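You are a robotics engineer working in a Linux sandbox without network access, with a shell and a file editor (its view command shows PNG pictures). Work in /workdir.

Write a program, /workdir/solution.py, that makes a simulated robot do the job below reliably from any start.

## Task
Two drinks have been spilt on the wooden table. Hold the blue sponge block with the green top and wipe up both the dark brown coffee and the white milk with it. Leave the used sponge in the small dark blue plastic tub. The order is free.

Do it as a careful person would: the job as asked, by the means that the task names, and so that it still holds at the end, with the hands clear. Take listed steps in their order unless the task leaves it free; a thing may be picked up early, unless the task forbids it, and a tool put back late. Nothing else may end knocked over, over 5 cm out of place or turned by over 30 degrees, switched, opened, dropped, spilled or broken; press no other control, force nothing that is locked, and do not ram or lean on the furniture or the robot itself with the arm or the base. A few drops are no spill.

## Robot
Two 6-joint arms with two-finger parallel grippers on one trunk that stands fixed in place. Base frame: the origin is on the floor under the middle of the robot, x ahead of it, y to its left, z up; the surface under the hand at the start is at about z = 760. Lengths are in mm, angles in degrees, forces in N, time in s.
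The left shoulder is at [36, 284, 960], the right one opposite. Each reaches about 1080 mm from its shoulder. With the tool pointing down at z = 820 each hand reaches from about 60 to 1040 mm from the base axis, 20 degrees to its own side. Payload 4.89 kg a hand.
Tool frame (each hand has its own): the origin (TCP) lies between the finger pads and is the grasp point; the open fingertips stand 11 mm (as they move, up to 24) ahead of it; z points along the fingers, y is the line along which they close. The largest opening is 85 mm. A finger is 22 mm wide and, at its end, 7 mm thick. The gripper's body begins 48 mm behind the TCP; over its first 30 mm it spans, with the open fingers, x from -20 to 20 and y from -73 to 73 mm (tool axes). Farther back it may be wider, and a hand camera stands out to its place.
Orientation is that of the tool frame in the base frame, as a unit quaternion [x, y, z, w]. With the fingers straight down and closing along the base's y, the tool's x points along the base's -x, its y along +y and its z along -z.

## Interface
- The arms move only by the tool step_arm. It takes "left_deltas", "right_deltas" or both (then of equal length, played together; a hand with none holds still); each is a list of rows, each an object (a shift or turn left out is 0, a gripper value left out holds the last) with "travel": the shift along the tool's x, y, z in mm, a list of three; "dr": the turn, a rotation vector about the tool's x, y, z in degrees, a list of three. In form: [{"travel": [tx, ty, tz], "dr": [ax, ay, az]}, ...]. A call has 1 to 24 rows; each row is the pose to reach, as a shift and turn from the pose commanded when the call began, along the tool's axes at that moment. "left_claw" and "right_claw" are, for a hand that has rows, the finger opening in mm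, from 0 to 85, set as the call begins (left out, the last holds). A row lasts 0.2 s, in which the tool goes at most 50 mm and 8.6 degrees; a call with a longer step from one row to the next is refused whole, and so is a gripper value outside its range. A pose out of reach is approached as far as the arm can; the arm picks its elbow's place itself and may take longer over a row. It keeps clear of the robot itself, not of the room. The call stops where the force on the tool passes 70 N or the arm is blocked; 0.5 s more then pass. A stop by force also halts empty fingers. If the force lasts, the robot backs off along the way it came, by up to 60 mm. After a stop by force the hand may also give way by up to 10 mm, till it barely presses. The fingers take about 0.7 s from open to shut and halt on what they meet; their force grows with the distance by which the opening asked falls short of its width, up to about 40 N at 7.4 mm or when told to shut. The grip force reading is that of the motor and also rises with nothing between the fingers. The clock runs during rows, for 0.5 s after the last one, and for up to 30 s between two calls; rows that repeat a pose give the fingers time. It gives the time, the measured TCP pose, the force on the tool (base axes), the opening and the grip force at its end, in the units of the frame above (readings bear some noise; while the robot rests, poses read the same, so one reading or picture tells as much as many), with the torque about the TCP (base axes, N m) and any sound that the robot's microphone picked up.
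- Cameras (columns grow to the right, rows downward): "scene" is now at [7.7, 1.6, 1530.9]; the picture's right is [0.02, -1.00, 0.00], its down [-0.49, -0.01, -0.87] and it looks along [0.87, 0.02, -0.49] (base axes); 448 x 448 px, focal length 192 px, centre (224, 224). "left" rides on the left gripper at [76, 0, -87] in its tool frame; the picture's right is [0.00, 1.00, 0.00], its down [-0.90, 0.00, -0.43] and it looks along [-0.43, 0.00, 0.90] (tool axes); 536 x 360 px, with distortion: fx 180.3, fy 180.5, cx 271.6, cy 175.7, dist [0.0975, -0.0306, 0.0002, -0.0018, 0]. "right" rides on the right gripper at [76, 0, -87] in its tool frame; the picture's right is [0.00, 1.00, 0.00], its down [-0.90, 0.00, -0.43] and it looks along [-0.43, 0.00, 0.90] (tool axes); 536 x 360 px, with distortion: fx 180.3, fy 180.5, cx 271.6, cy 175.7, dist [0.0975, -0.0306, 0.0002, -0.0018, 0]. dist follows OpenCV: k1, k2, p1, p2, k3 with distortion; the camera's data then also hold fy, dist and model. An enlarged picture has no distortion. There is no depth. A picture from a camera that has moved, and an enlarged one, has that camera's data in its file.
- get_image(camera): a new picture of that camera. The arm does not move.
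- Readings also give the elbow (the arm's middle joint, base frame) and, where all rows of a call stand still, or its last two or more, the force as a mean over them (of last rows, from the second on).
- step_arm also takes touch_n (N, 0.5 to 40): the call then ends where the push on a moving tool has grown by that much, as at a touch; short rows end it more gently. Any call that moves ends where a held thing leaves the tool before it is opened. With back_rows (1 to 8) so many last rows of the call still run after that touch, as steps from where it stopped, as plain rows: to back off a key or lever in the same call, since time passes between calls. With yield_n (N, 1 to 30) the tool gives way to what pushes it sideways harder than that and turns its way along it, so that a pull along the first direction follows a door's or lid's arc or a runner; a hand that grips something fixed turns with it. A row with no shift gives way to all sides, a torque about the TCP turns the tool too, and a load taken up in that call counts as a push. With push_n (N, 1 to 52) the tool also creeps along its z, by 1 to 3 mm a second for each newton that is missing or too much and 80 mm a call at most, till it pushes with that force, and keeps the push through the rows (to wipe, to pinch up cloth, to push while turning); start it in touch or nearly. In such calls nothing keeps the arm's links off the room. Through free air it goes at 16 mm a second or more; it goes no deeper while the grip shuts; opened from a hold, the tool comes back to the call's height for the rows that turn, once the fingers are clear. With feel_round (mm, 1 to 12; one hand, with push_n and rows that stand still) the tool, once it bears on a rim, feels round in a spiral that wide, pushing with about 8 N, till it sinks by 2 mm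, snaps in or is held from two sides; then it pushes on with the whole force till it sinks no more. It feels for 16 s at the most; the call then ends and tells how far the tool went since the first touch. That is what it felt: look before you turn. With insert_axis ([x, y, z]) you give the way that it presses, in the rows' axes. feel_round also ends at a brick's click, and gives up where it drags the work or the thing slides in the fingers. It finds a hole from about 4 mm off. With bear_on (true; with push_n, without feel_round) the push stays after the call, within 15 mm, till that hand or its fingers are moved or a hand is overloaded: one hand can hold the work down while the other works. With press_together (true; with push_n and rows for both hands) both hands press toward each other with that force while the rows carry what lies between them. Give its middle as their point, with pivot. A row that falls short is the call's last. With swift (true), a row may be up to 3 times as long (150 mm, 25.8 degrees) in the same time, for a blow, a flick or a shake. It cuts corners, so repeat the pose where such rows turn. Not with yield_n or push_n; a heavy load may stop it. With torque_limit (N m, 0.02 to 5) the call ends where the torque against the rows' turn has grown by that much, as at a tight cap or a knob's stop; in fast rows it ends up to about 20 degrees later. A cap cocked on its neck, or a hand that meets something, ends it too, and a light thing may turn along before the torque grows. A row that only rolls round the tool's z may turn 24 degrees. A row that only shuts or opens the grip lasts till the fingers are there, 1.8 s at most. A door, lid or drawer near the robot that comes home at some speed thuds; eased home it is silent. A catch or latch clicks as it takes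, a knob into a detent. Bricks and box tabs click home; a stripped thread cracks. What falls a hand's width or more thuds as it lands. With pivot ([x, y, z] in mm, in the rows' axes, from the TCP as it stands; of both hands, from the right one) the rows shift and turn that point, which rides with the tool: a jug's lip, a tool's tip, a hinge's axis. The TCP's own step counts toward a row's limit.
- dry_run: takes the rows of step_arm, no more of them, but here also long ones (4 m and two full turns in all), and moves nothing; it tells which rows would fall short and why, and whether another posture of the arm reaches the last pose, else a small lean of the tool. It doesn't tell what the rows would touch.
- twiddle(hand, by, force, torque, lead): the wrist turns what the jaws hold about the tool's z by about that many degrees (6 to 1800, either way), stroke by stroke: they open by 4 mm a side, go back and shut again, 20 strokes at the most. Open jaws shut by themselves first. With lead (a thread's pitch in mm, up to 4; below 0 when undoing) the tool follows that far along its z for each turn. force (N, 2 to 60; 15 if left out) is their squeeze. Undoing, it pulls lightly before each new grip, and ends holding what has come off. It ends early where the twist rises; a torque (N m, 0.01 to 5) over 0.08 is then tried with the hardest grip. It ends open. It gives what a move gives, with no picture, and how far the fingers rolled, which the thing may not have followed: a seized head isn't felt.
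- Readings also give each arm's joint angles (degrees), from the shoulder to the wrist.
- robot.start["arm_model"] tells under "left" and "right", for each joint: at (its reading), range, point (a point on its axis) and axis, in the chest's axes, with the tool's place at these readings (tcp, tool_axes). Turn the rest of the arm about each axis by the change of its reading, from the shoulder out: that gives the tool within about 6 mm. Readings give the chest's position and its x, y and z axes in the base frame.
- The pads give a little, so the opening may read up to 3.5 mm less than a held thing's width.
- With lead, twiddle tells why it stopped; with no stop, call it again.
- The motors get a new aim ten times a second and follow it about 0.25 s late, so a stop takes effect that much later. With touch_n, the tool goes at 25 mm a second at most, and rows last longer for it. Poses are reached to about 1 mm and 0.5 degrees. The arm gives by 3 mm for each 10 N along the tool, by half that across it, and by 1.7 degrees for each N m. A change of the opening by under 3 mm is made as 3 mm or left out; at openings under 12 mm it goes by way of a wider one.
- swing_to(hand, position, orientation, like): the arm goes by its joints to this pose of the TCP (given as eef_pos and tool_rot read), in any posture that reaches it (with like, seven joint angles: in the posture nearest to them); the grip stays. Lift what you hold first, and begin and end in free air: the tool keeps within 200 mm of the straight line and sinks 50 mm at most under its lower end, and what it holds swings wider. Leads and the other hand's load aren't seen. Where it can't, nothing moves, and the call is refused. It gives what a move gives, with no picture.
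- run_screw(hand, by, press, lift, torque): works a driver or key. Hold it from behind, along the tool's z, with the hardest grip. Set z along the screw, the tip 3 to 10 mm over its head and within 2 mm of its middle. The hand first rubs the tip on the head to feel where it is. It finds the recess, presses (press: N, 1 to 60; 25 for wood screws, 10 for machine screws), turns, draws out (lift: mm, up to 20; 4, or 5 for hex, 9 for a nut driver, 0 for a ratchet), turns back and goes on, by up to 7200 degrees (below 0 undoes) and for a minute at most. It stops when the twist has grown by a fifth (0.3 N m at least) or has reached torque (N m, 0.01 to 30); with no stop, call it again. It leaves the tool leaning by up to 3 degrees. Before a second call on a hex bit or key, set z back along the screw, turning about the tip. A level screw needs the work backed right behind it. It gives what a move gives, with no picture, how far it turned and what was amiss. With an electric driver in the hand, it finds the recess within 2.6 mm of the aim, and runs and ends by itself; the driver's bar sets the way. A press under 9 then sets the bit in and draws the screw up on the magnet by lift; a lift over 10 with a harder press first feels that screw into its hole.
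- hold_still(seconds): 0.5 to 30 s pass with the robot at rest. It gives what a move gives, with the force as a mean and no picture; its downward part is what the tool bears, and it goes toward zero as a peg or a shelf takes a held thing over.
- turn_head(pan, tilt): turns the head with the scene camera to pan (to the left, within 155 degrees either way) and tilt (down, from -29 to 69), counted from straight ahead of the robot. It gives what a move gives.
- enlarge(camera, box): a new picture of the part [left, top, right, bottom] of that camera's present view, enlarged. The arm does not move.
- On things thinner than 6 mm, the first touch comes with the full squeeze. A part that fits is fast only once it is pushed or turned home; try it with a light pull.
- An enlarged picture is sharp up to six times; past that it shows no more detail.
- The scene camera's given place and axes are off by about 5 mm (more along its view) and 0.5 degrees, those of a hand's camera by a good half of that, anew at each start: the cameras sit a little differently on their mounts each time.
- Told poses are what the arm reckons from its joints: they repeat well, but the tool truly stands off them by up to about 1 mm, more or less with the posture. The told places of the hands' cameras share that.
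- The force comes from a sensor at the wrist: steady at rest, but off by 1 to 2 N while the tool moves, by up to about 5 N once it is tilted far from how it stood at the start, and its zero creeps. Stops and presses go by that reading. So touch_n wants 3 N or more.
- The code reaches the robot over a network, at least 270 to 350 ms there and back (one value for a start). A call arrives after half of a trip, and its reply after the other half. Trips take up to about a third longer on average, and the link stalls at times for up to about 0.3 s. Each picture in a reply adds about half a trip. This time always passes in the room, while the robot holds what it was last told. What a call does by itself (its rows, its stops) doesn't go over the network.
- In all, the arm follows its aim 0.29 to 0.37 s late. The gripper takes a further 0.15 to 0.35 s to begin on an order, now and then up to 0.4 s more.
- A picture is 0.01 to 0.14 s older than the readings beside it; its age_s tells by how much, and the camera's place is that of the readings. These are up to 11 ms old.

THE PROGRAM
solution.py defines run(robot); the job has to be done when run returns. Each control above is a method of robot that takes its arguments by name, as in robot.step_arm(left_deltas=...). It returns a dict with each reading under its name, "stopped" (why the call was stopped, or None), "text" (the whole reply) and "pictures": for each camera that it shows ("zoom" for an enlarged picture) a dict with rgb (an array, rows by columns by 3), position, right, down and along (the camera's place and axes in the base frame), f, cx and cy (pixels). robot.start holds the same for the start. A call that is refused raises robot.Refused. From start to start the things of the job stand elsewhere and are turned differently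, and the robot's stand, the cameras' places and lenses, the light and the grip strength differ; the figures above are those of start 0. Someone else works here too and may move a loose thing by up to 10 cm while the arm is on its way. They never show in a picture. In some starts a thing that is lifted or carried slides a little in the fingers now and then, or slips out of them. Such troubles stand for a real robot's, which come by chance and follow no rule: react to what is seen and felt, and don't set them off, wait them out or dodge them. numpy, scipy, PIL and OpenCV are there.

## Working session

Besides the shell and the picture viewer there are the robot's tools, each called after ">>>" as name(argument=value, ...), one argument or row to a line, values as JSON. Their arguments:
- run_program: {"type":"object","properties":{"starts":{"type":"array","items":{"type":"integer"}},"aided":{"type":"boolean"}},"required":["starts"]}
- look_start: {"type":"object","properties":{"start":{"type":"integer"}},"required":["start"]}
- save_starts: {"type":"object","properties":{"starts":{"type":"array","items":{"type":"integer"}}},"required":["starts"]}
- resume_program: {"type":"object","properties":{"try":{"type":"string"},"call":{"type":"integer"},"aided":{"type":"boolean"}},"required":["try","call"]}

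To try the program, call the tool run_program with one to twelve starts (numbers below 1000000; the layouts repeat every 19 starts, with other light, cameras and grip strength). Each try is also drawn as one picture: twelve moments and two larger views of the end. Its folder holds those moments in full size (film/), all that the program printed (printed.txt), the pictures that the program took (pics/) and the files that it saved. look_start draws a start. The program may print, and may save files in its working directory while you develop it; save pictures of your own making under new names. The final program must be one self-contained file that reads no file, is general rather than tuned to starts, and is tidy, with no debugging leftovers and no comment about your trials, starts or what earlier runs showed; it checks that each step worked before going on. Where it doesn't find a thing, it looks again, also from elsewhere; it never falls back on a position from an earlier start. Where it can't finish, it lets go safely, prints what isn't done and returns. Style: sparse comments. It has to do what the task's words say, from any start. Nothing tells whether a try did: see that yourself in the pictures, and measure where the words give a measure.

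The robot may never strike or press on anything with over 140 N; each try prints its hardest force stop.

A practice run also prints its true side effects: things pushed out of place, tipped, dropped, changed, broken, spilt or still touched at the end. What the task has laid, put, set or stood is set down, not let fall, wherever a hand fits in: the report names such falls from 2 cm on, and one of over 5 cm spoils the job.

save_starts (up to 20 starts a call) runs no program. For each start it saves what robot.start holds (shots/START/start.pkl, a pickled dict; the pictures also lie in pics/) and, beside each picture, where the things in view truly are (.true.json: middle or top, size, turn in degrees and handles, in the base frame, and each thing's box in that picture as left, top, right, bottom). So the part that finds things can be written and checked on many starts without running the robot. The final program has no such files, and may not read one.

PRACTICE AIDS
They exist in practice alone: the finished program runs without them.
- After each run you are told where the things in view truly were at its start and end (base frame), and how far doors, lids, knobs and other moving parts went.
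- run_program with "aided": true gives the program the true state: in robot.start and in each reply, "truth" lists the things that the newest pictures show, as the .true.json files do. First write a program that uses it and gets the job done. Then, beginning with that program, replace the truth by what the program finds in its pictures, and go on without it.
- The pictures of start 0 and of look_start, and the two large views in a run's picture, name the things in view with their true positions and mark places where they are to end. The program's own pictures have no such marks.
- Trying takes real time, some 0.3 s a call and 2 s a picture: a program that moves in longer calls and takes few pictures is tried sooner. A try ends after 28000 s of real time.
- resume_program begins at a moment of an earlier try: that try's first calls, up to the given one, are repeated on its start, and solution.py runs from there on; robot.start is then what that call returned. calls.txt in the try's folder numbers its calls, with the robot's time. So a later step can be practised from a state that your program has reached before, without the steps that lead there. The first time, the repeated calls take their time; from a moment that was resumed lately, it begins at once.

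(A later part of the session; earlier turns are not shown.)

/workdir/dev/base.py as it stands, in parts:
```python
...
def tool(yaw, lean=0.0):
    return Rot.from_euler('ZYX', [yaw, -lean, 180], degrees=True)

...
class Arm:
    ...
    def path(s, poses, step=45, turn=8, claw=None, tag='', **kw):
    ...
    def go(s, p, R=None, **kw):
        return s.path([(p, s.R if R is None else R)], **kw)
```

```bash
cd /workdir; cat > dev/mont.py <<'EOF'
import sys, glob, cv2, numpy as np, os
def mont(files, cols=4, out='/workdir/m.png', w=460):
    ims=[]
    for f in files:
        im=cv2.imread(f); s=w/im.shape[1]; im=cv2.resize(im,None,fx=s,fy=s,interpolation=cv2.INTER_AREA)
        cv2.putText(im,os.path.basename(f)[:-4],(4,16),0,0.5,(0,255,255),1); ims.append(im)
    rows=[]
    for i in range(0,len(ims),cols):
        r=ims[i:i+cols]; h=max(a.shape[0] for a in r); M=np.zeros((h,w*cols,3),np.uint8)
        for k,a in enumerate(r): M[:a.shape[0],k*w:k*w+a.shape[1]]=a
        rows.append(M)
    cv2.imwrite(out,np.vstack(rows))
if __name__=='__main__':
    mont(sys.argv[3:],int(sys.argv[1]),w=int(sys.argv[2]))
EOF
cut -c1-260 runs/003_start0/printed.txt | head -24; ls runs/003_start0/pics/*.png; python3 dev/mont.py 4 460 $(ls runs/003_start0/pics/*.png | tail -n +4)
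```

```text
 t 2.5 right [ 480.3 -479.9 1049.9] F [-0.4  0.4  0.3] M [-0.1 -0.1  0. ] open 85.3 0.0 q [-26.6, -10.8, 0.0, 113.4, 102.5, 89.9, -26.6] None {"right joints allow a turn about the tool's z of": [200.0, -140.0]}
hover t 6.0 left [ 729.1 -170.4  900.2] F [ 0.6 -0.8  0.9] M [0.1 0.1 0. ] open 85.3 0.1 q [28.0, 55.4, 0.0, 47.9, 112.8, 72.4, 119.3] None {"left joints allow a turn about the tool's z of": [290.0, -50.0]}
   truth {'name': 'sponge', 'centre': [730.0, -170.0, 776.0], 'corners': [[760.0, -215.0, 763.0], [760.0, -125.0, 763.0], [700.0, -125.0, 763.0], [700.0, -215.0, 789.0]], 'top_z': 792.0}
   truth {'name': 'sponge', 'centre': [730.0, -170.0, 776.0], 'corners': [[760.0, -215.0, 763.0], [760.0, -125.0, 763.0], [700.0, -125.0, 763.0], [700.0, -215.0, 789.0]], 'top_z': 792.0}
low t 8.5 left [ 730.7 -176.1  829.6] F [ 0.2 -0.4  0.4] M [0.  0.1 0. ] open 85.3 0.1 q [28.3, 59.7, 0.0, 50.3, 119.8, 72.4, 119.6] None {"left joints allow a turn about the tool's z of": [290.0, -50.0]}
down t 11.6 left [ 730.4 -165.5  790.1] F [ 0.6 -0.8  0.5] M [0.1 0.1 0. ] open 85.3 0.2 q [27.7, 61.1, 0.0, 53.7, 124.5, 72.4, 119.5] None {"left joints allow a turn about the tool's z of": [290.0, -50.0]}
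60 t 13.7 left [ 730.2 -165.6  790.7] F [ 0.3 -0.6  2.1] M [0.1 0.1 0. ] open 60.8 1.9 q [27.7, 61.1, 0.0, 53.7, 124.5, 72.4, 119.5] None {'left_mean force': [0.44, -0.56, 1.21], 'right_mean force': [-0.53, 0.0, 0.58], "left joints allow a turn about the tool'
56 t 15.3 left [ 730.3 -165.5  790.9] F [ 0.4 -0.3  3.2] M [0.1 0.1 0. ] open 55.9 3.9 q [27.7, 61.1, 0.0, 53.7, 124.5, 72.4, 119.5] None {'left_mean force': [0.55, -0.26, 2.69], 'right_mean force': [-0.49, 0.01, 0.56], "left joints allow a turn about the tool
50 t 17.4 left [ 730.3 -165.4  791.7] F [ 0.3 -0.6  3.2] M [0.1 0.1 0. ] open 50.8 5.9 q [27.7, 61.0, 0.0, 53.8, 124.6, 72.4, 119.5] None {'left_mean force': [0.27, -0.3, 3.45], 'right_mean force': [-0.49, 0.06, 0.6], "left joints allow a turn about the tool's
   truth {'name': 'sponge', 'centre': [730.0, -170.0, 776.0], 'corners': [[761.0, -215.0, 777.0], [761.0, -126.0, 763.0], [700.0, -126.0, 763.0], [700.0, -215.0, 763.0]], 'top_z': 792.0}
   truth {'name': 'sponge', 'centre': [730.0, -170.0, 776.0], 'corners': [[761.0, -215.0, 777.0], [761.0, -126.0, 763.0], [700.0, -126.0, 763.0], [700.0, -215.0, 763.0]], 'top_z': 792.0}
lift t 19.6 left [ 730.3 -166.1  820.7] F [ 0.2 -0.4 -0.5] M [0.  0.1 0. ] open 50.8 4.5 q [27.7, 59.1, 0.0, 53.0, 121.9, 72.4, 119.5] None {"left joints allow a turn about the tool's z of": [290.0, -50.0]}
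   truth {'name': 'sponge', 'centre': [730.0, -171.0, 802.0], 'corners': [[761.0, -215.0, 789.0], [761.0, -127.0, 789.0], [700.0, -127.0, 789.0], [700.0, -216.0, 789.0]], 'top_z': 818.0}
   truth {'name': 'sponge', 'centre': [730.0, -171.0, 802.0], 'corners': [[761.0, -215.0, 789.0], [761.0, -127.0, 789.0], [700.0, -127.0, 789.0], [700.0, -216.0, 789.0]], 'top_z': 818.0}
over t 22.5 left [649.7 -19.3 819.2] F [ 0.5 -0.4 -0.1] M [0.  0.1 0. ] open 50.8 4.5 q [19.9, 40.3, 0.0, 89.4, 136.8, 71.2, 111.1] None {"left joints allow a turn about the tool's z of": [280.0, -60.0]}
touch t 24.9 left [650.7 -20.1 792.5] F [ 0.2 -0.1  2. ] M [0.  0.1 0. ] open 50.8 5.3 q [20.0, 42.8, 0.0, 89.6, 139.3, 71.3, 111.1] stopped in row 1 (left hand): the force on the tool changed by as much as was asked; the commanded pose now lies on the row's l
push t 26.7 left [650.7 -21.3 790.4] F [0.4 0.6 4.7] M [0.1 0.1 0. ] open 51.3 6.0 q [20.1, 43.1, 0.0, 89.4, 139.6, 71.4, 111.2] None {'left_mean force': [0.08, 0.52, 4.0], 'right_mean force': [-0.45, 0.23, 0.37], "left joints allow a turn about the tool's z o
   truth {'name': 'sponge', 'centre': [651.0, -26.0, 776.0], 'corners': [[681.0, -70.0, 777.0], [681.0, 19.0, 763.0], [620.0, 19.0, 764.0], [620.0, -70.0, 763.0]], 'top_z': 792.0}
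   truth {'name': 'sponge', 'centre': [651.0, -26.0, 776.0], 'corners': [[681.0, -70.0, 777.0], [681.0, 19.0, 763.0], [620.0, 19.0, 764.0], [620.0, -70.0, 763.0]], 'top_z': 792.0}
wipe half t 30.2 left [729.2 -23.2 787.7] F [-4.6 -0.4  6.8] M [0.  0.1 0. ] open 51.3 6.2 q [18.1, 50.7, 0.0, 74.3, 131.1, 70.9, 109.1] None {"left joints allow a turn about the tool's z of": [280.0, -60.0]}
   truth {'name': 'sponge', 'centre': [727.0, -28.0, 776.0], 'corners': [[758.0, -72.0, 788.0], [758.0, 15.0, 788.0], [696.0, 16.0, 764.0], [696.0, -73.0, 764.0]], 'top_z': 793.0}
   truth {'name': 'sponge', 'centre': [727.0, -28.0, 776.0], 'corners': [[758.0, -72.0, 788.0], [758.0, 15.0, 788.0], [696.0, 16.0, 764.0], [696.0, -73.0, 764.0]], 'top_z': 793.0}
wipe t 33.6 left [808.9 -24.2 787.1] F [-4.9 -0.3  8. ] M [0.  0.2 0. ] open 51.3 6.6 q [16.5, 60.1, 0.0, 55.2, 120.7, 70.7, 107.3] None {"left joints allow a turn about the tool's z of": [280.0, -60.0]}
   truth {'name': 'sponge', 'centre': [806.0, -29.0, 776.0], 'corners': [[837.0, -73.0, 788.0], [837.0, 14.0, 788.0], [776.0, 16.0, 764.0], [776.0, -75.0, 765.0]], 'top_z': 793.0}
runs/003_start0/pics/000_left.png
runs/003_start0/pics/000_right.png
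runs/003_start0/pics/000_scene.png
runs/003_start0/pics/004_zoom.png
runs/003_start0/pics/005_left.png
runs/003_start0/pics/007_left.png
runs/003_start0/pics/010_left.png
runs/003_start0/pics/015_zoom.png
runs/003_start0/pics/016_left.png
runs/003_start0/pics/018_zoom.png
runs/003_start0/pics/019_left.png
runs/003_start0/pics/024_zoom.png
runs/003_start0/pics/025_left.png
runs/003_start0/pics/028_zoom.png
runs/003_start0/pics/029_left.png
runs/003_start0/pics/032_zoom.png
runs/003_start0/pics/033_left.png
runs/003_start0/pics/036_zoom.png
runs/003_start0/pics/037_left.png
runs/003_start0/pics/039_zoom.png
```

View /workdir/m.png

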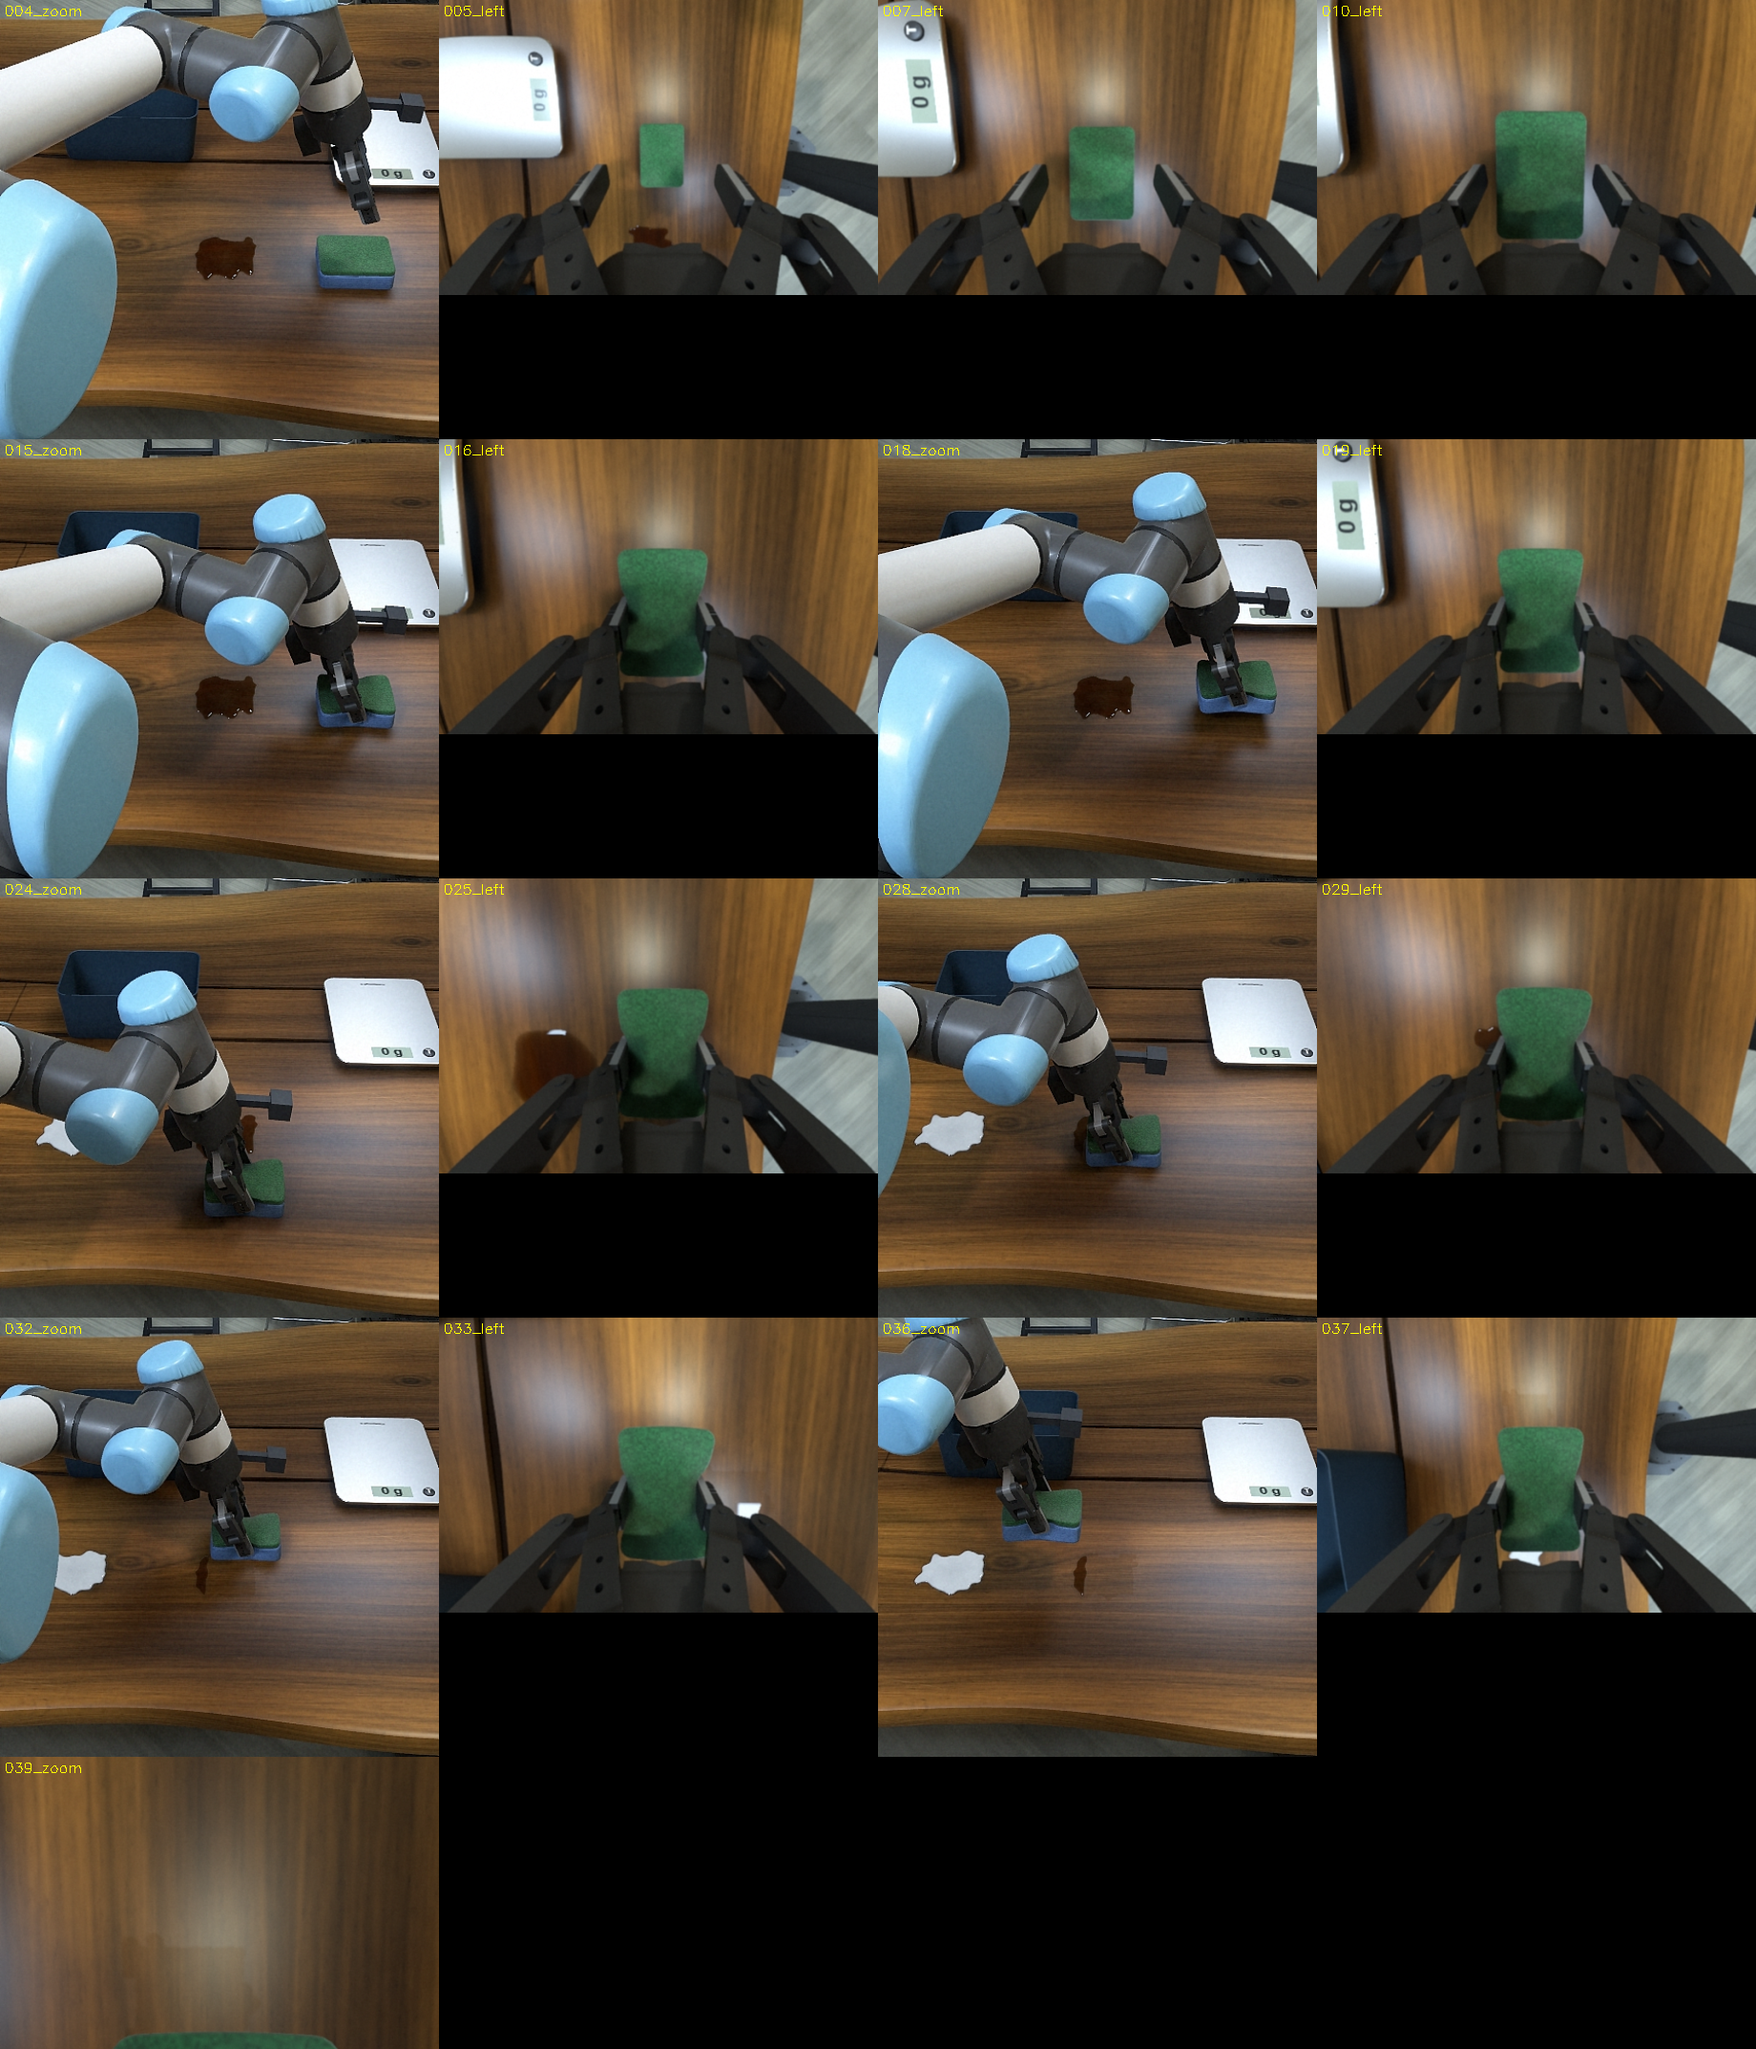

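```bash
cd /workdir/runs/003_start0/pics; python3 -c "
import cv2,numpy as np
a=cv2.imread('036_zoom.png')[200:330,150:330]; b=cv2.imread('004_zoom.png')[200:330,150:330]; c=cv2.imread('039_zoom.png')
f=lambda im:cv2.resize(np.clip(im*1.8,0,255).astype(np.uint8),None,fx=4,fy=4,interpolation=cv2.INTER_CUBIC)
d=cv2.resize(cv2.imread('018_zoom.png')[130:310,270:448],(520,520),interpolation=cv2.INTER_CUBIC)
top=np.hstack([f(a),f(b)])
c=cv2.resize(np.clip((c.astype(float)-40)*2,0,255).astype(np.uint8),(780,520))
bot=np.zeros((520,1440,3),np.uint8); bot[:,:780]=c; bot[:,800:1320]=d
cv2.imwrite('/workdir/m.png',np.vstack([top,bot]))
"; grep -o "stopped in row.*" ../printed.txt
```

```text
stopped in row 1 (left hand): the force on the tool changed by as much as was asked; the commanded pose now lies on the row's line, as far along as the tool got {"left joints allow a turn about the tool's z of": [280.0, -60.0], 'stopped in row 1 (left hand)': "the force on the tool changed by as much as was asked; the commanded pose now lies on the row's line, as far along as the tool got"}
```

View /workdir/m.png

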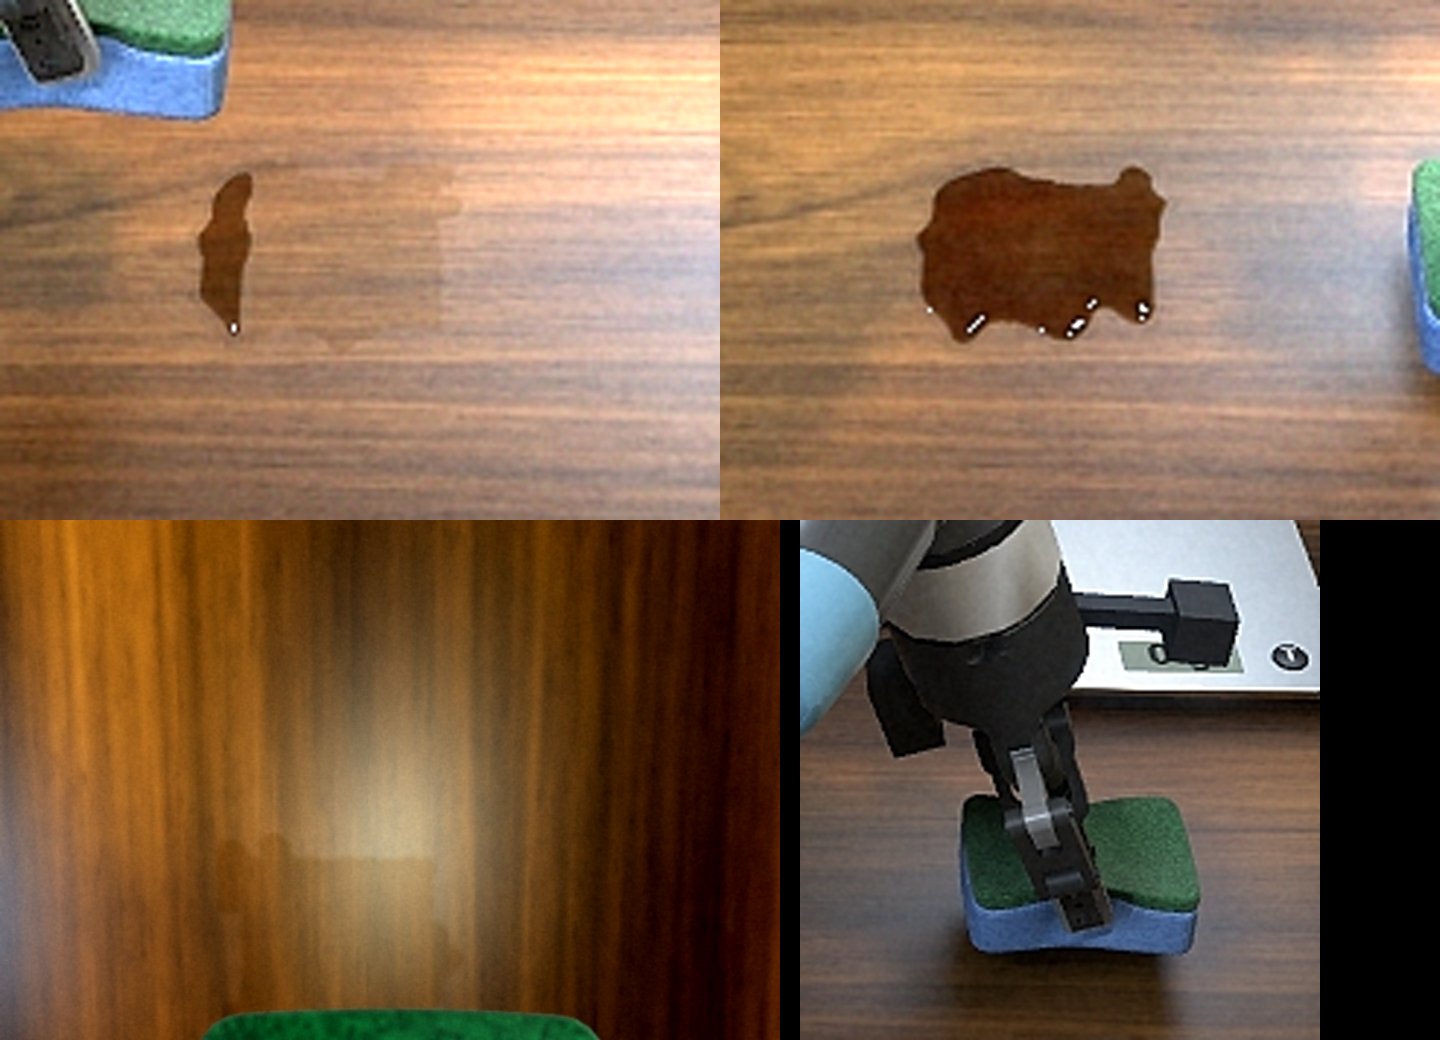

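```bash
cd /workdir; python3 -c "
import sys; sys.path.insert(0,'dev')
from base import *
c=json.load(open('runs/003_start0/pics/018_zoom.json'))
im=cv2.imread('runs/003_start0/pics/018_zoom.png')
S=6;x0,y0=280,140
im=cv2.resize(np.clip(im[y0:310,x0:448]*1.8,0,255).astype(np.uint8),None,fx=S,fy=S,interpolation=cv2.INTER_CUBIC)
R=tool(270,20);p=np.array([730.3,-166.1,820.7])
def pr(P):
    d=P-np.array(c['position']); z=d@c['along']
    return np.array([c['cx']+c['f']*(d@c['right'])/z, c['cy']+c['f']*(d@c['down'])/z])
for x in range(-80,101,20):
  for z in range(-140,21,20):
    u=(pr(p+R.apply([x,0,z]))-[x0,y0])*S
    cv2.circle(im,tuple(u.astype(int)),3,(0,0,255) if x and z else (0,255,255),-1)
    if x==-80: cv2.putText(im,str(z),tuple(u.astype(int)),0,.5,(255,255,255))
    if z==20: cv2.putText(im,str(x),tuple(u.astype(int)),0,.5,(255,255,255))
u=(pr(p+R.apply([76,0,-87]))-[x0,y0])*S; cv2.circle(im,tuple(u.astype(int)),5,(0,255,0),-1)
cv2.imwrite('m.png',im)
"
```

```text
(no output)
```

View /workdir/m.png

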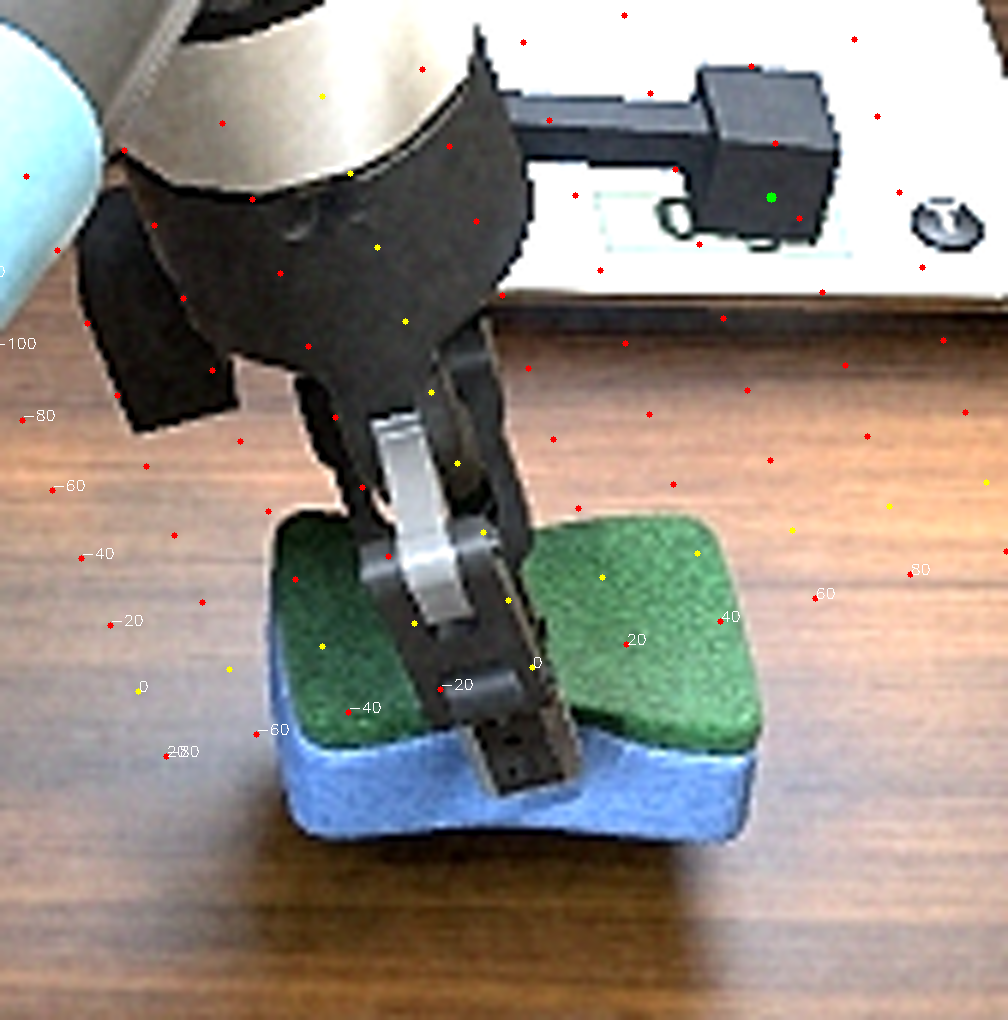

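```bash
cd /workdir; cat dev/base.py - > solution.py <<'EOF'

def run(robot):
    np.set_printoptions(precision=1, suppress=True)
    L, Rr = Arm(robot, 'left'), Arm(robot, 'right')
    def truth(r):
        for t in r.get('truth', []):
            if t['name'] in ('sponge',) or 'foot_top_z' in t and 'tub' in t['name']: print('   truth', t)
    def zoom(name, box=[170,255,245,305]):
        z = robot.enlarge(camera='scene', box=box)
        cv2.imwrite(name+'.png', z['pictures']['zoom']['rgb'][:,:,::-1])
    def hand(name):
        z = robot.get_image(camera='left'); truth(z)
        cv2.imwrite(name+'.png', z['pictures']['left']['rgb'][:,:,::-1])
    Rr.go([480,-480,1050], tool(180))
    R = tool(90, -18)
    L.go([730,-130,880], R, tag='hover'); hand('h0')
    L.go([730,-166,830], R, tag='low'); hand('h1')
    L.go([730,-166,792], R, tag='down', touch_n=5); hand('h2')
    for c in (55, 48, 42, 36):
        L.go(L.p, claw=c, tag=str(c))
    hand('h3'); zoom('g', [225,245,300,305])
    L.go(L.p+[0,0,30], tag='lift'); hand('h4'); zoom('g2', [225,245,300,305])
    park = [600,330,860]
    L.go(park, R, tag='park'); zoom('w0')
    for k, (y, d) in enumerate([(-12, 1), (-12, -1), (-12, 1), (-12,-1), (165, 1), (165,-1), (165, 1), (165,-1)]):
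        L.path([([730-80*d,y,830], R), ([730-80*d,y,802], R)], tag='over')
        L.go([730-80*d,y,780], R, tag='touch', touch_n=4)
        L.go(L.p+[160*d,0,0], R, step=10, push_n=8, tag='wipe')
        if k in (0, 4): hand('hw%d' % k)
        L.path([(L.p+[0,0,40], R), (park, R)], tag='park'); zoom('w%d' % (k+1))
    R = tool(180, -18)
    L.go([860,150,940], R, tag='tub'); hand('t0')
    L.go([960,150,900], R, tag='tub'); hand('t1')
    L.go([996,150,895], R, tag='tub'); hand('t2')
    L.go([996,150,830], R, tag='in', touch_n=3); hand('t3')
    L.go([996,150,780], R, tag='in', touch_n=3); hand('t4'); zoom('t4z', [165,205,245,270])
    L.go(L.p, claw=70, tag='open'); L.go(L.p, claw=70, tag='open'); hand('t5')
    L.go(L.p+[0,0,90], tag='up'); hand('t6')
    L.go([850,150,980], tool(180), tag='away'); hand('t7')
EOF
```

```text
(no output)
```

>>> run_program(
  starts=[0],
  aided=true,
)

```text
start 0: the program ran to its end; ended at 148 s after 78 calls; force stops 0; side effects: none; picture: runs/004_start0/film.png
truly, at the start (base frame, mm): sponge middle [730.0, -170.0, 776.0]
truly, at the end (base frame, mm): sponge middle [1000.0, 150.0, 779.0]; small plastic tub middle [1000.0, 150.0, 805.0], turned -90.0 degrees; rubber stamp middle [790.0, -650.0, 799.0], turned -80.0 degrees
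truly, parts that move: kitchen scale tare button slides from 0 (shut) to 2 (open) mm: -0 at the start, -0 to -0 on the way, -0 at the end
left hand)': "the force on the tool changed by as much as was asked; the commanded pose now lies on the row's line, as far along as the tool got"}
   truth {'name': 'sponge', 'centre': [1001.0, 150.0, 781.0], 'corners': [[1045.0, 119.0, 768.0], [1044.0, 182.0, 768.0], [959.0, 182.0, 769.0], [960.0, 118.0, 769.0]], 'top_z': 798.0}
   truth {'name': 'small plastic tub', 'centre': [1000.0, 150.0, 805.0], 'size': [215.0, 127.0, 91.0], 'yaw': -90.0, 'tilt': 0, 'foot_top_z': [760.0, 851.0]}
open t 141.6 left [996.1 149.5 802.7] F [ 0.4 -0.4  1. ] M [ 0.   0.1 -0. ] open 70.5 0.0 q [8.8, 75.3, 0.0, 24.4, 117.4, 92.6, 8.2] None {'left_mean force': [0.32, -0.46, 1.28], 'right_mean force': [0.13, 0.18, -0.33], "left joints allow a turn about the tool's z of": [180.0, -160.0]}
open t 142.8 left [996.1 149.5 802.7] F [ 0.5 -0.5  1. ] M [ 0.   0.1 -0. ] open 70.5 0.1 q [8.8, 75.3, 0.0, 24.4, 117.4, 92.6, 8.2] None {'left_mean force': [0.49, -0.49, 0.94], 'right_mean force': [0.18, 0.22, -0.34], "left joints allow a turn about the tool's z of": [180.0, -160.0]}
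   truth {'name': 'sponge', 'centre': [1000.0, 150.0, 779.0], 'corners': [[1045.0, 121.0, 766.0], [1044.0, 180.0, 766.0], [954.0, 179.0, 766.0], [955.0, 120.0, 766.0]], 'top_z': 795.0}
   truth {'name': 'small plastic tub', 'centre': [1000.0, 150.0, 805.0], 'size': [215.0, 127.0, 91.0], 'yaw': -90.0, 'tilt': 0, 'foot_top_z': [760.0, 851.0]}
up t 144.7 left [996.3 149.7 892.9] F [ 1.  -0.6  0.2] M [ 0.1  0.1 -0. ] open 70.5 0.1 q [8.8, 72.7, 0.0, 16.4, 106.8, 92.5, 8.2] None {"left joints allow a turn about the tool's z of": [180.0, -160.0]}
   truth {'name': 'sponge', 'centre': [1000.0, 150.0, 779.0], 'corners': [[1045.0, 121.0, 766.0], [1044.0, 180.0, 766.0], [954.0, 179.0, 766.0], [955.0, 120.0, 766.0]], 'top_z': 795.0}
   truth {'name': 'small plastic tub', 'centre': [1000.0, 150.0, 805.0], 'size': [215.0, 127.0, 91.0], 'yaw': -90.0, 'tilt': 0, 'foot_top_z': [760.0, 851.0]}
away t 147.0 left [849.4 149.4 980.2] F [-0.3  0.3  0.1] M [-0. -0.  0.] open 70.5 0.0 q [9.8, 51.1, 0.0, 39.7, 91.1, 90.5, 10.0] None {"left joints allow a turn about the tool's z of": [180.0, -160.0]}
   truth {'name': 'sponge', 'centre': [1000.0, 150.0, 779.0], 'corners': [[1045.0, 121.0, 766.0], [1044.0, 180.0, 766.0], [954.0, 179.0, 766.0], [955.0, 120.0, 766.0]], 'top_z': 795.0}
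   truth {'name': 'small plastic tub', 'centre': [1000.0, 150.0, 805.0], 'size': [215.0, 127.0, 91.0], 'yaw': -90.0, 'tilt': 0, 'foot_top_z': [760.0, 851.0]}
```

```bash
cd /workdir/runs/004_start0; grep -v "tub'" printed.txt | sed 's/ q \[[^]]*\]//; s/{"left joints.*//; s/{.left_mean.*//' | cut -c1-190; python3 ../../dev/mont.py 5 380 h0.png h1.png h2.png h3.png h4.png hw0.png hw4.png t0.png t1.png t2.png t3.png t4.png t5.png t6.png t7.png g.png g2.png t4z.png; python3 -c "
import cv2,numpy as np
ims=[cv2.imread(f'w{i}.png') for i in range(9)]
ims=[np.clip(i[60:240]*1.5,0,255).astype(np.uint8) for i in ims]
ims.append(ims[-1]*0)
ref=cv2.GaussianBlur(ims[8].astype(float),(0,0),1.2)
dd=[np.clip(128+6*(cv2.GaussianBlur(i.astype(float),(0,0),1.2)-ref),0,255).astype(np.uint8) for i in ims]
cv2.imwrite('/workdir/m2.png',np.hstack([np.vstack(ims[:5]),np.vstack(dd[:5]),np.vstack(ims[5:]),np.vstack(dd[5:])]))
"
```

```text
 t 2.5 right [ 480.3 -479.9 1049.9] F [-0.4  0.4  0.3] M [-0.1 -0.1  0. ] open 85.3 0.0 None {"right joints allow a turn about the tool's z of": [200.0, -140.0]}
hover t 6.1 left [ 729.7 -130.2  879.2] F [ 0.7 -0.6  0.7] M [0.1 0.1 0. ] open 85.3 0.1 None 
   truth {'name': 'sponge', 'centre': [730.0, -170.0, 776.0], 'corners': [[760.0, -215.0, 763.0], [760.0, -125.0, 763.0], [700.0, -125.0, 763.0], [700.0, -215.0, 789.0]], 'top_z': 792.0}
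low t 8.1 left [ 730.5 -166.   830.8] F [0.6 0.2 0.1] M [-0.1  0.1  0. ] open 85.3 0.1 None 
   truth {'name': 'sponge', 'centre': [730.0, -170.0, 776.0], 'corners': [[760.0, -215.0, 763.0], [760.0, -125.0, 763.0], [700.0, -125.0, 763.0], [700.0, -215.0, 789.0]], 'top_z': 792.0}
down t 11.1 left [ 729.6 -165.6  792.1] F [ 0.5 -0.5  0.8] M [0.1 0.1 0. ] open 85.3 0.0 None 
   truth {'name': 'sponge', 'centre': [730.0, -170.0, 776.0], 'corners': [[760.0, -215.0, 763.0], [760.0, -125.0, 763.0], [700.0, -125.0, 763.0], [700.0, -215.0, 789.0]], 'top_z': 792.0}
55 t 13.5 left [ 729.8 -165.7  793.1] F [ 0.6 -0.5  2. ] M [0.1 0.1 0. ] open 56.4 3.3 None 
48 t 15.1 left [ 729.8 -165.3  793.8] F [0.1 0.2 4.2] M [0.  0.1 0. ] open 48.1 5.9 None 
42 t 17.2 left [ 729.9 -165.5  793.9] F [0.1 0.4 4.8] M [0.  0.1 0. ] open 43.5 7.6 None 
36 t 19.4 left [ 730.  -165.5  794.6] F [0.  0.  5.4] M [0.1 0.1 0. ] open 38.1 8.6 None 
   truth {'name': 'sponge', 'centre': [730.0, -171.0, 776.0], 'corners': [[761.0, -214.0, 763.0], [761.0, -128.0, 764.0], [699.0, -128.0, 764.0], [699.0, -214.0, 763.0]], 'top_z': 792.0}
lift t 21.8 left [ 729.6 -166.2  821.3] F [ 0.5 -0.2 -0.4] M [ 0.   0.1 -0. ] open 37.3 6.8 None 
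   truth {'name': 'sponge', 'centre': [730.0, -172.0, 797.0], 'corners': [[762.0, -215.0, 785.0], [762.0, -130.0, 786.0], [698.0, -130.0, 785.0], [698.0, -215.0, 785.0]], 'top_z': 816.0}
park t 26.4 left [598.3 330.  862.2] F [ 0.6 -0.5  0.1] M [0.1 0.1 0. ] open 37.3 6.8 None 
over t 29.9 left [651.2 -12.2 802.6] F [ 0.8 -0.8  1. ] M [0.1 0.1 0. ] open 37.3 6.8 None 
touch t 31.4 left [651.9 -12.3 798.7] F [ 0.3 -0.7  2.1] M [0.1 0.1 0. ] open 37.5 7.3 stopped in row 1 (left hand): the force on the tool changed by as much as was asked; the commanded pose
wipe t 35.6 left [810.  -15.8 792.5] F [-5.1 -1.4  8.4] M [0.1 0.2 0. ] open 38.1 9.3 None 
   truth {'name': 'sponge', 'centre': [807.0, -22.0, 776.0], 'corners': [[839.0, -65.0, 788.0], [837.0, 22.0, 788.0], [775.0, 20.0, 765.0], [776.0, -65.0, 766.0]], 'top_z': 793.0}
park t 39.3 left [601.6 331.5 855.2] F [ 1.2 -1.  -0.6] M [ 0.1  0.2 -0. ] open 37.3 7.0 None 
over t 42.8 left [810.1 -12.7 801.5] F [-0.1  0.1  1.6] M [0.  0.1 0. ] open 37.5 7.1 None 
touch t 44.3 left [810.5 -12.3 797.8] F [ 0.3 -0.7  2.6] M [0.1 0.1 0. ] open 37.5 7.9 stopped in row 1 (left hand): the force on the tool changed by as much as was asked; the commanded pose
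wipe t 48.5 left [652.7 -14.8 792.6] F [5.8 0.1 7.6] M [-0.  0.  0.] open 38.1 9.3 None 
park t 51.3 left [598.7 329.6 856.2] F [ 0.1 -1.  -0.5] M [0.1 0.  0. ] open 37.3 6.3 None 
over t 54.6 left [651.  -12.3 801.5] F [ 0.3 -0.8  1.5] M [0.  0.1 0. ] open 37.5 6.8 None 
touch t 56.2 left [651.6 -12.  798.2] F [ 0.  -0.7  2.7] M [-0.   0.1  0. ] open 37.5 7.5 stopped in row 1 (left hand): the force on the tool changed by as much as was asked; the commanded p
wipe t 60.3 left [809.6 -14.7 792.3] F [-5.5 -0.9  7.4] M [0.1 0.1 0. ] open 38.1 9.1 None 
park t 63.4 left [600.3 329.2 855.5] F [ 0.3 -1.  -0.5] M [0.1 0.1 0. ] open 37.3 6.3 None 
over t 67.0 left [810.4 -11.8 803.6] F [-0.3 -0.2  0.1] M [0.  0.  0.1] open 37.3 6.2 None 
touch t 68.5 left [810.8 -11.3 799.2] F [0.2 0.1 2.4] M [-0.   0.1  0. ] open 37.5 7.2 stopped in row 1 (left hand): the force on the tool changed by as much as was asked; the commanded pose
wipe t 72.7 left [652.4 -14.2 792.5] F [ 5.6 -0.8  7.9] M [ 0.1 -0.   0. ] open 38.1 9.4 None 
park t 75.6 left [599.8 330.  857.6] F [ 0.4 -0.5 -0.7] M [0.  0.1 0. ] open 37.3 6.4 None 
over t 78.3 left [650.2 164.5 801.8] F [ 0.6 -0.2  1.7] M [0.1 0.1 0. ] open 37.3 6.3 None 
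touch t 79.8 left [650.3 164.9 798.5] F [ 0.4 -0.3  2.7] M [0.1 0.1 0. ] open 37.5 7.6 stopped in row 1 (left hand): the force on the tool changed by as much as was asked; the commanded pose
wipe t 84.0 left [808.7 161.8 792.6] F [-5.3 -0.4  7.7] M [0.  0.1 0.1] open 38.1 8.7 None 
   truth {'name': 'sponge', 'centre': [806.0, 156.0, 776.0], 'corners': [[837.0, 113.0, 788.0], [836.0, 200.0, 788.0], [774.0, 198.0, 765.0], [774.0, 113.0, 766.0]], 'top_z': 793.0}
park t 87.7 left [601.3 329.4 856.8] F [ 0.1 -1.1  0. ] M [0.1 0.  0. ] open 37.3 6.5 None 
over t 91.5 left [809.9 165.3 802.6] F [ 0.6 -0.4  0.8] M [0.1 0.1 0. ] open 37.3 6.7 None 
touch t 93.1 left [810.2 165.7 799.3] F [ 0.7 -0.5  2.4] M [0.1 0.1 0. ] open 37.5 7.5 stopped in row 1 (left hand): the force on the tool changed by as much as was asked; the commanded pose
wipe t 97.2 left [652.1 163.3 792.1] F [ 5.8 -0.1  7.9] M [-0.1 -0.1  0. ] open 38.1 8.4 None 
park t 99.3 left [597.7 329.8 857.9] F [ 0.5 -0.6  0.3] M [0.1 0.1 0. ] open 37.3 6.3 None 
over t 102.7 left [650.8 165.9 801.4] F [ 0.5 -1.4  1.5] M [0.1 0.1 0. ] open 37.3 6.8 None 
touch t 104.2 left [650.7 165.7 798.1] F [ 0.1 -0.7  3. ] M [0.  0.1 0. ] open 37.5 7.7 stopped in row 1 (left hand): the force on the tool changed by as much as was asked; the commanded pos
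wipe t 108.3 left [809.5 162.6 792.5] F [-5.1 -0.8  7.9] M [0.1 0.2 0. ] open 38.1 8.7 None 
park t 111.6 left [601.4 328.4 857.5] F [ 0.3 -0.7  0.1] M [0.1 0.1 0. ] open 37.3 6.3 None 
over t 114.5 left [809.1 164.9 802.4] F [ 0.7 -0.9  0.7] M [0.1 0.1 0. ] open 37.3 6.8 None 
touch t 116.0 left [809.9 164.7 798.6] F [-0.2 -0.4  2.4] M [0.  0.1 0. ] open 37.5 7.6 stopped in row 1 (left hand): the force on the tool changed by as much as was asked; the commanded pos
wipe t 120.2 left [651.2 162.2 792.4] F [5.4 0.  8. ] M [ 0.  -0.1  0. ] open 38.1 9.3 None 
park t 122.2 left [599.4 330.1 857.7] F [ 0.5 -0.4 -0.6] M [0.  0.1 0. ] open 37.3 6.0 None 
tub t 127.0 left [858.8 149.  939.6] F [ 0.3 -0.1  0.1] M [-0.   0.  -0.1] open 37.3 6.1 None 
   truth {'name': 'sponge', 'centre': [865.0, 150.0, 915.0], 'corners': [[907.0, 118.0, 901.0], [906.0, 182.0, 902.0], [822.0, 181.0, 904.0], [823.0, 117.0, 904.0]], 'top_z': 934.0}
tub t 130.0 left [960.3 150.4 899.5] F [ 0.5 -0.2  1.5] M [ 0.   0.1 -0. ] open 37.3 7.0 None 
   truth {'name': 'sponge', 'centre': [966.0, 151.0, 875.0], 'corners': [[1009.0, 120.0, 861.0], [1007.0, 184.0, 861.0], [922.0, 182.0, 864.0], [924.0, 118.0, 864.0]], 'top_z': 894.0}
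tub t 131.9 left [995.2 150.7 893.6] F [ 0.2 -0.4 -0.1] M [ 0.  0. -0.] open 37.3 6.6 None 
   truth {'name': 'sponge', 'centre': [1001.0, 151.0, 869.0], 'corners': [[1044.0, 119.0, 856.0], [1042.0, 183.0, 856.0], [958.0, 182.0, 858.0], [959.0, 118.0, 859.0]], 'top_z': 889.0}
in t 135.9 left [996.  149.5 830.1] F [0.6 0.  1.4] M [-0.   0.1 -0. ] open 37.3 6.5 None 
   truth {'name': 'sponge', 'centre': [1001.0, 150.0, 806.0], 'corners': [[1044.0, 118.0, 792.0], [1043.0, 182.0, 792.0], [959.0, 182.0, 795.0], [960.0, 118.0, 795.0]], 'top_z': 825.0}
in t 138.9 left [996.1 149.6 803.2] F [-0.1 -0.2  2.1] M [ 0.  0. -0.] open 37.5 6.8 stopped in row 2 (left hand): the force on the tool changed by as much as was asked; the commanded pose n
   truth {'name': 'sponge', 'centre': [1001.0, 150.0, 781.0], 'corners': [[1045.0, 119.0, 768.0], [1044.0, 182.0, 768.0], [959.0, 182.0, 769.0], [960.0, 118.0, 769.0]], 'top_z': 798.0}
open t 141.6 left [996.1 149.5 802.7] F [ 0.4 -0.4  1. ] M [ 0.   0.1 -0. ] open 70.5 0.0 None 
open t 142.8 left [996.1 149.5 802.7] F [ 0.5 -0.5  1. ] M [ 0.   0.1 -0. ] open 70.5 0.1 None 
   truth {'name': 'sponge', 'centre': [1000.0, 150.0, 779.0], 'corners': [[1045.0, 121.0, 766.0], [1044.0, 180.0, 766.0], [954.0, 179.0, 766.0], [955.0, 120.0, 766.0]], 'top_z': 795.0}
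up t 144.7 left [996.3 149.7 892.9] F [ 1.  -0.6  0.2] M [ 0.1  0.1 -0. ] open 70.5 0.1 None 
   truth {'name': 'sponge', 'centre': [1000.0, 150.0, 779.0], 'corners': [[1045.0, 121.0, 766.0], [1044.0, 180.0, 766.0], [954.0, 179.0, 766.0], [955.0, 120.0, 766.0]], 'top_z': 795.0}
away t 147.0 left [849.4 149.4 980.2] F [-0.3  0.3  0.1] M [-0. -0.  0.] open 70.5 0.0 None 
   truth {'name': 'sponge', 'centre': [1000.0, 150.0, 779.0], 'corners': [[1045.0, 121.0, 766.0], [1044.0, 180.0, 766.0], [954.0, 179.0, 766.0], [955.0, 120.0, 766.0]], 'top_z': 795.0}
```

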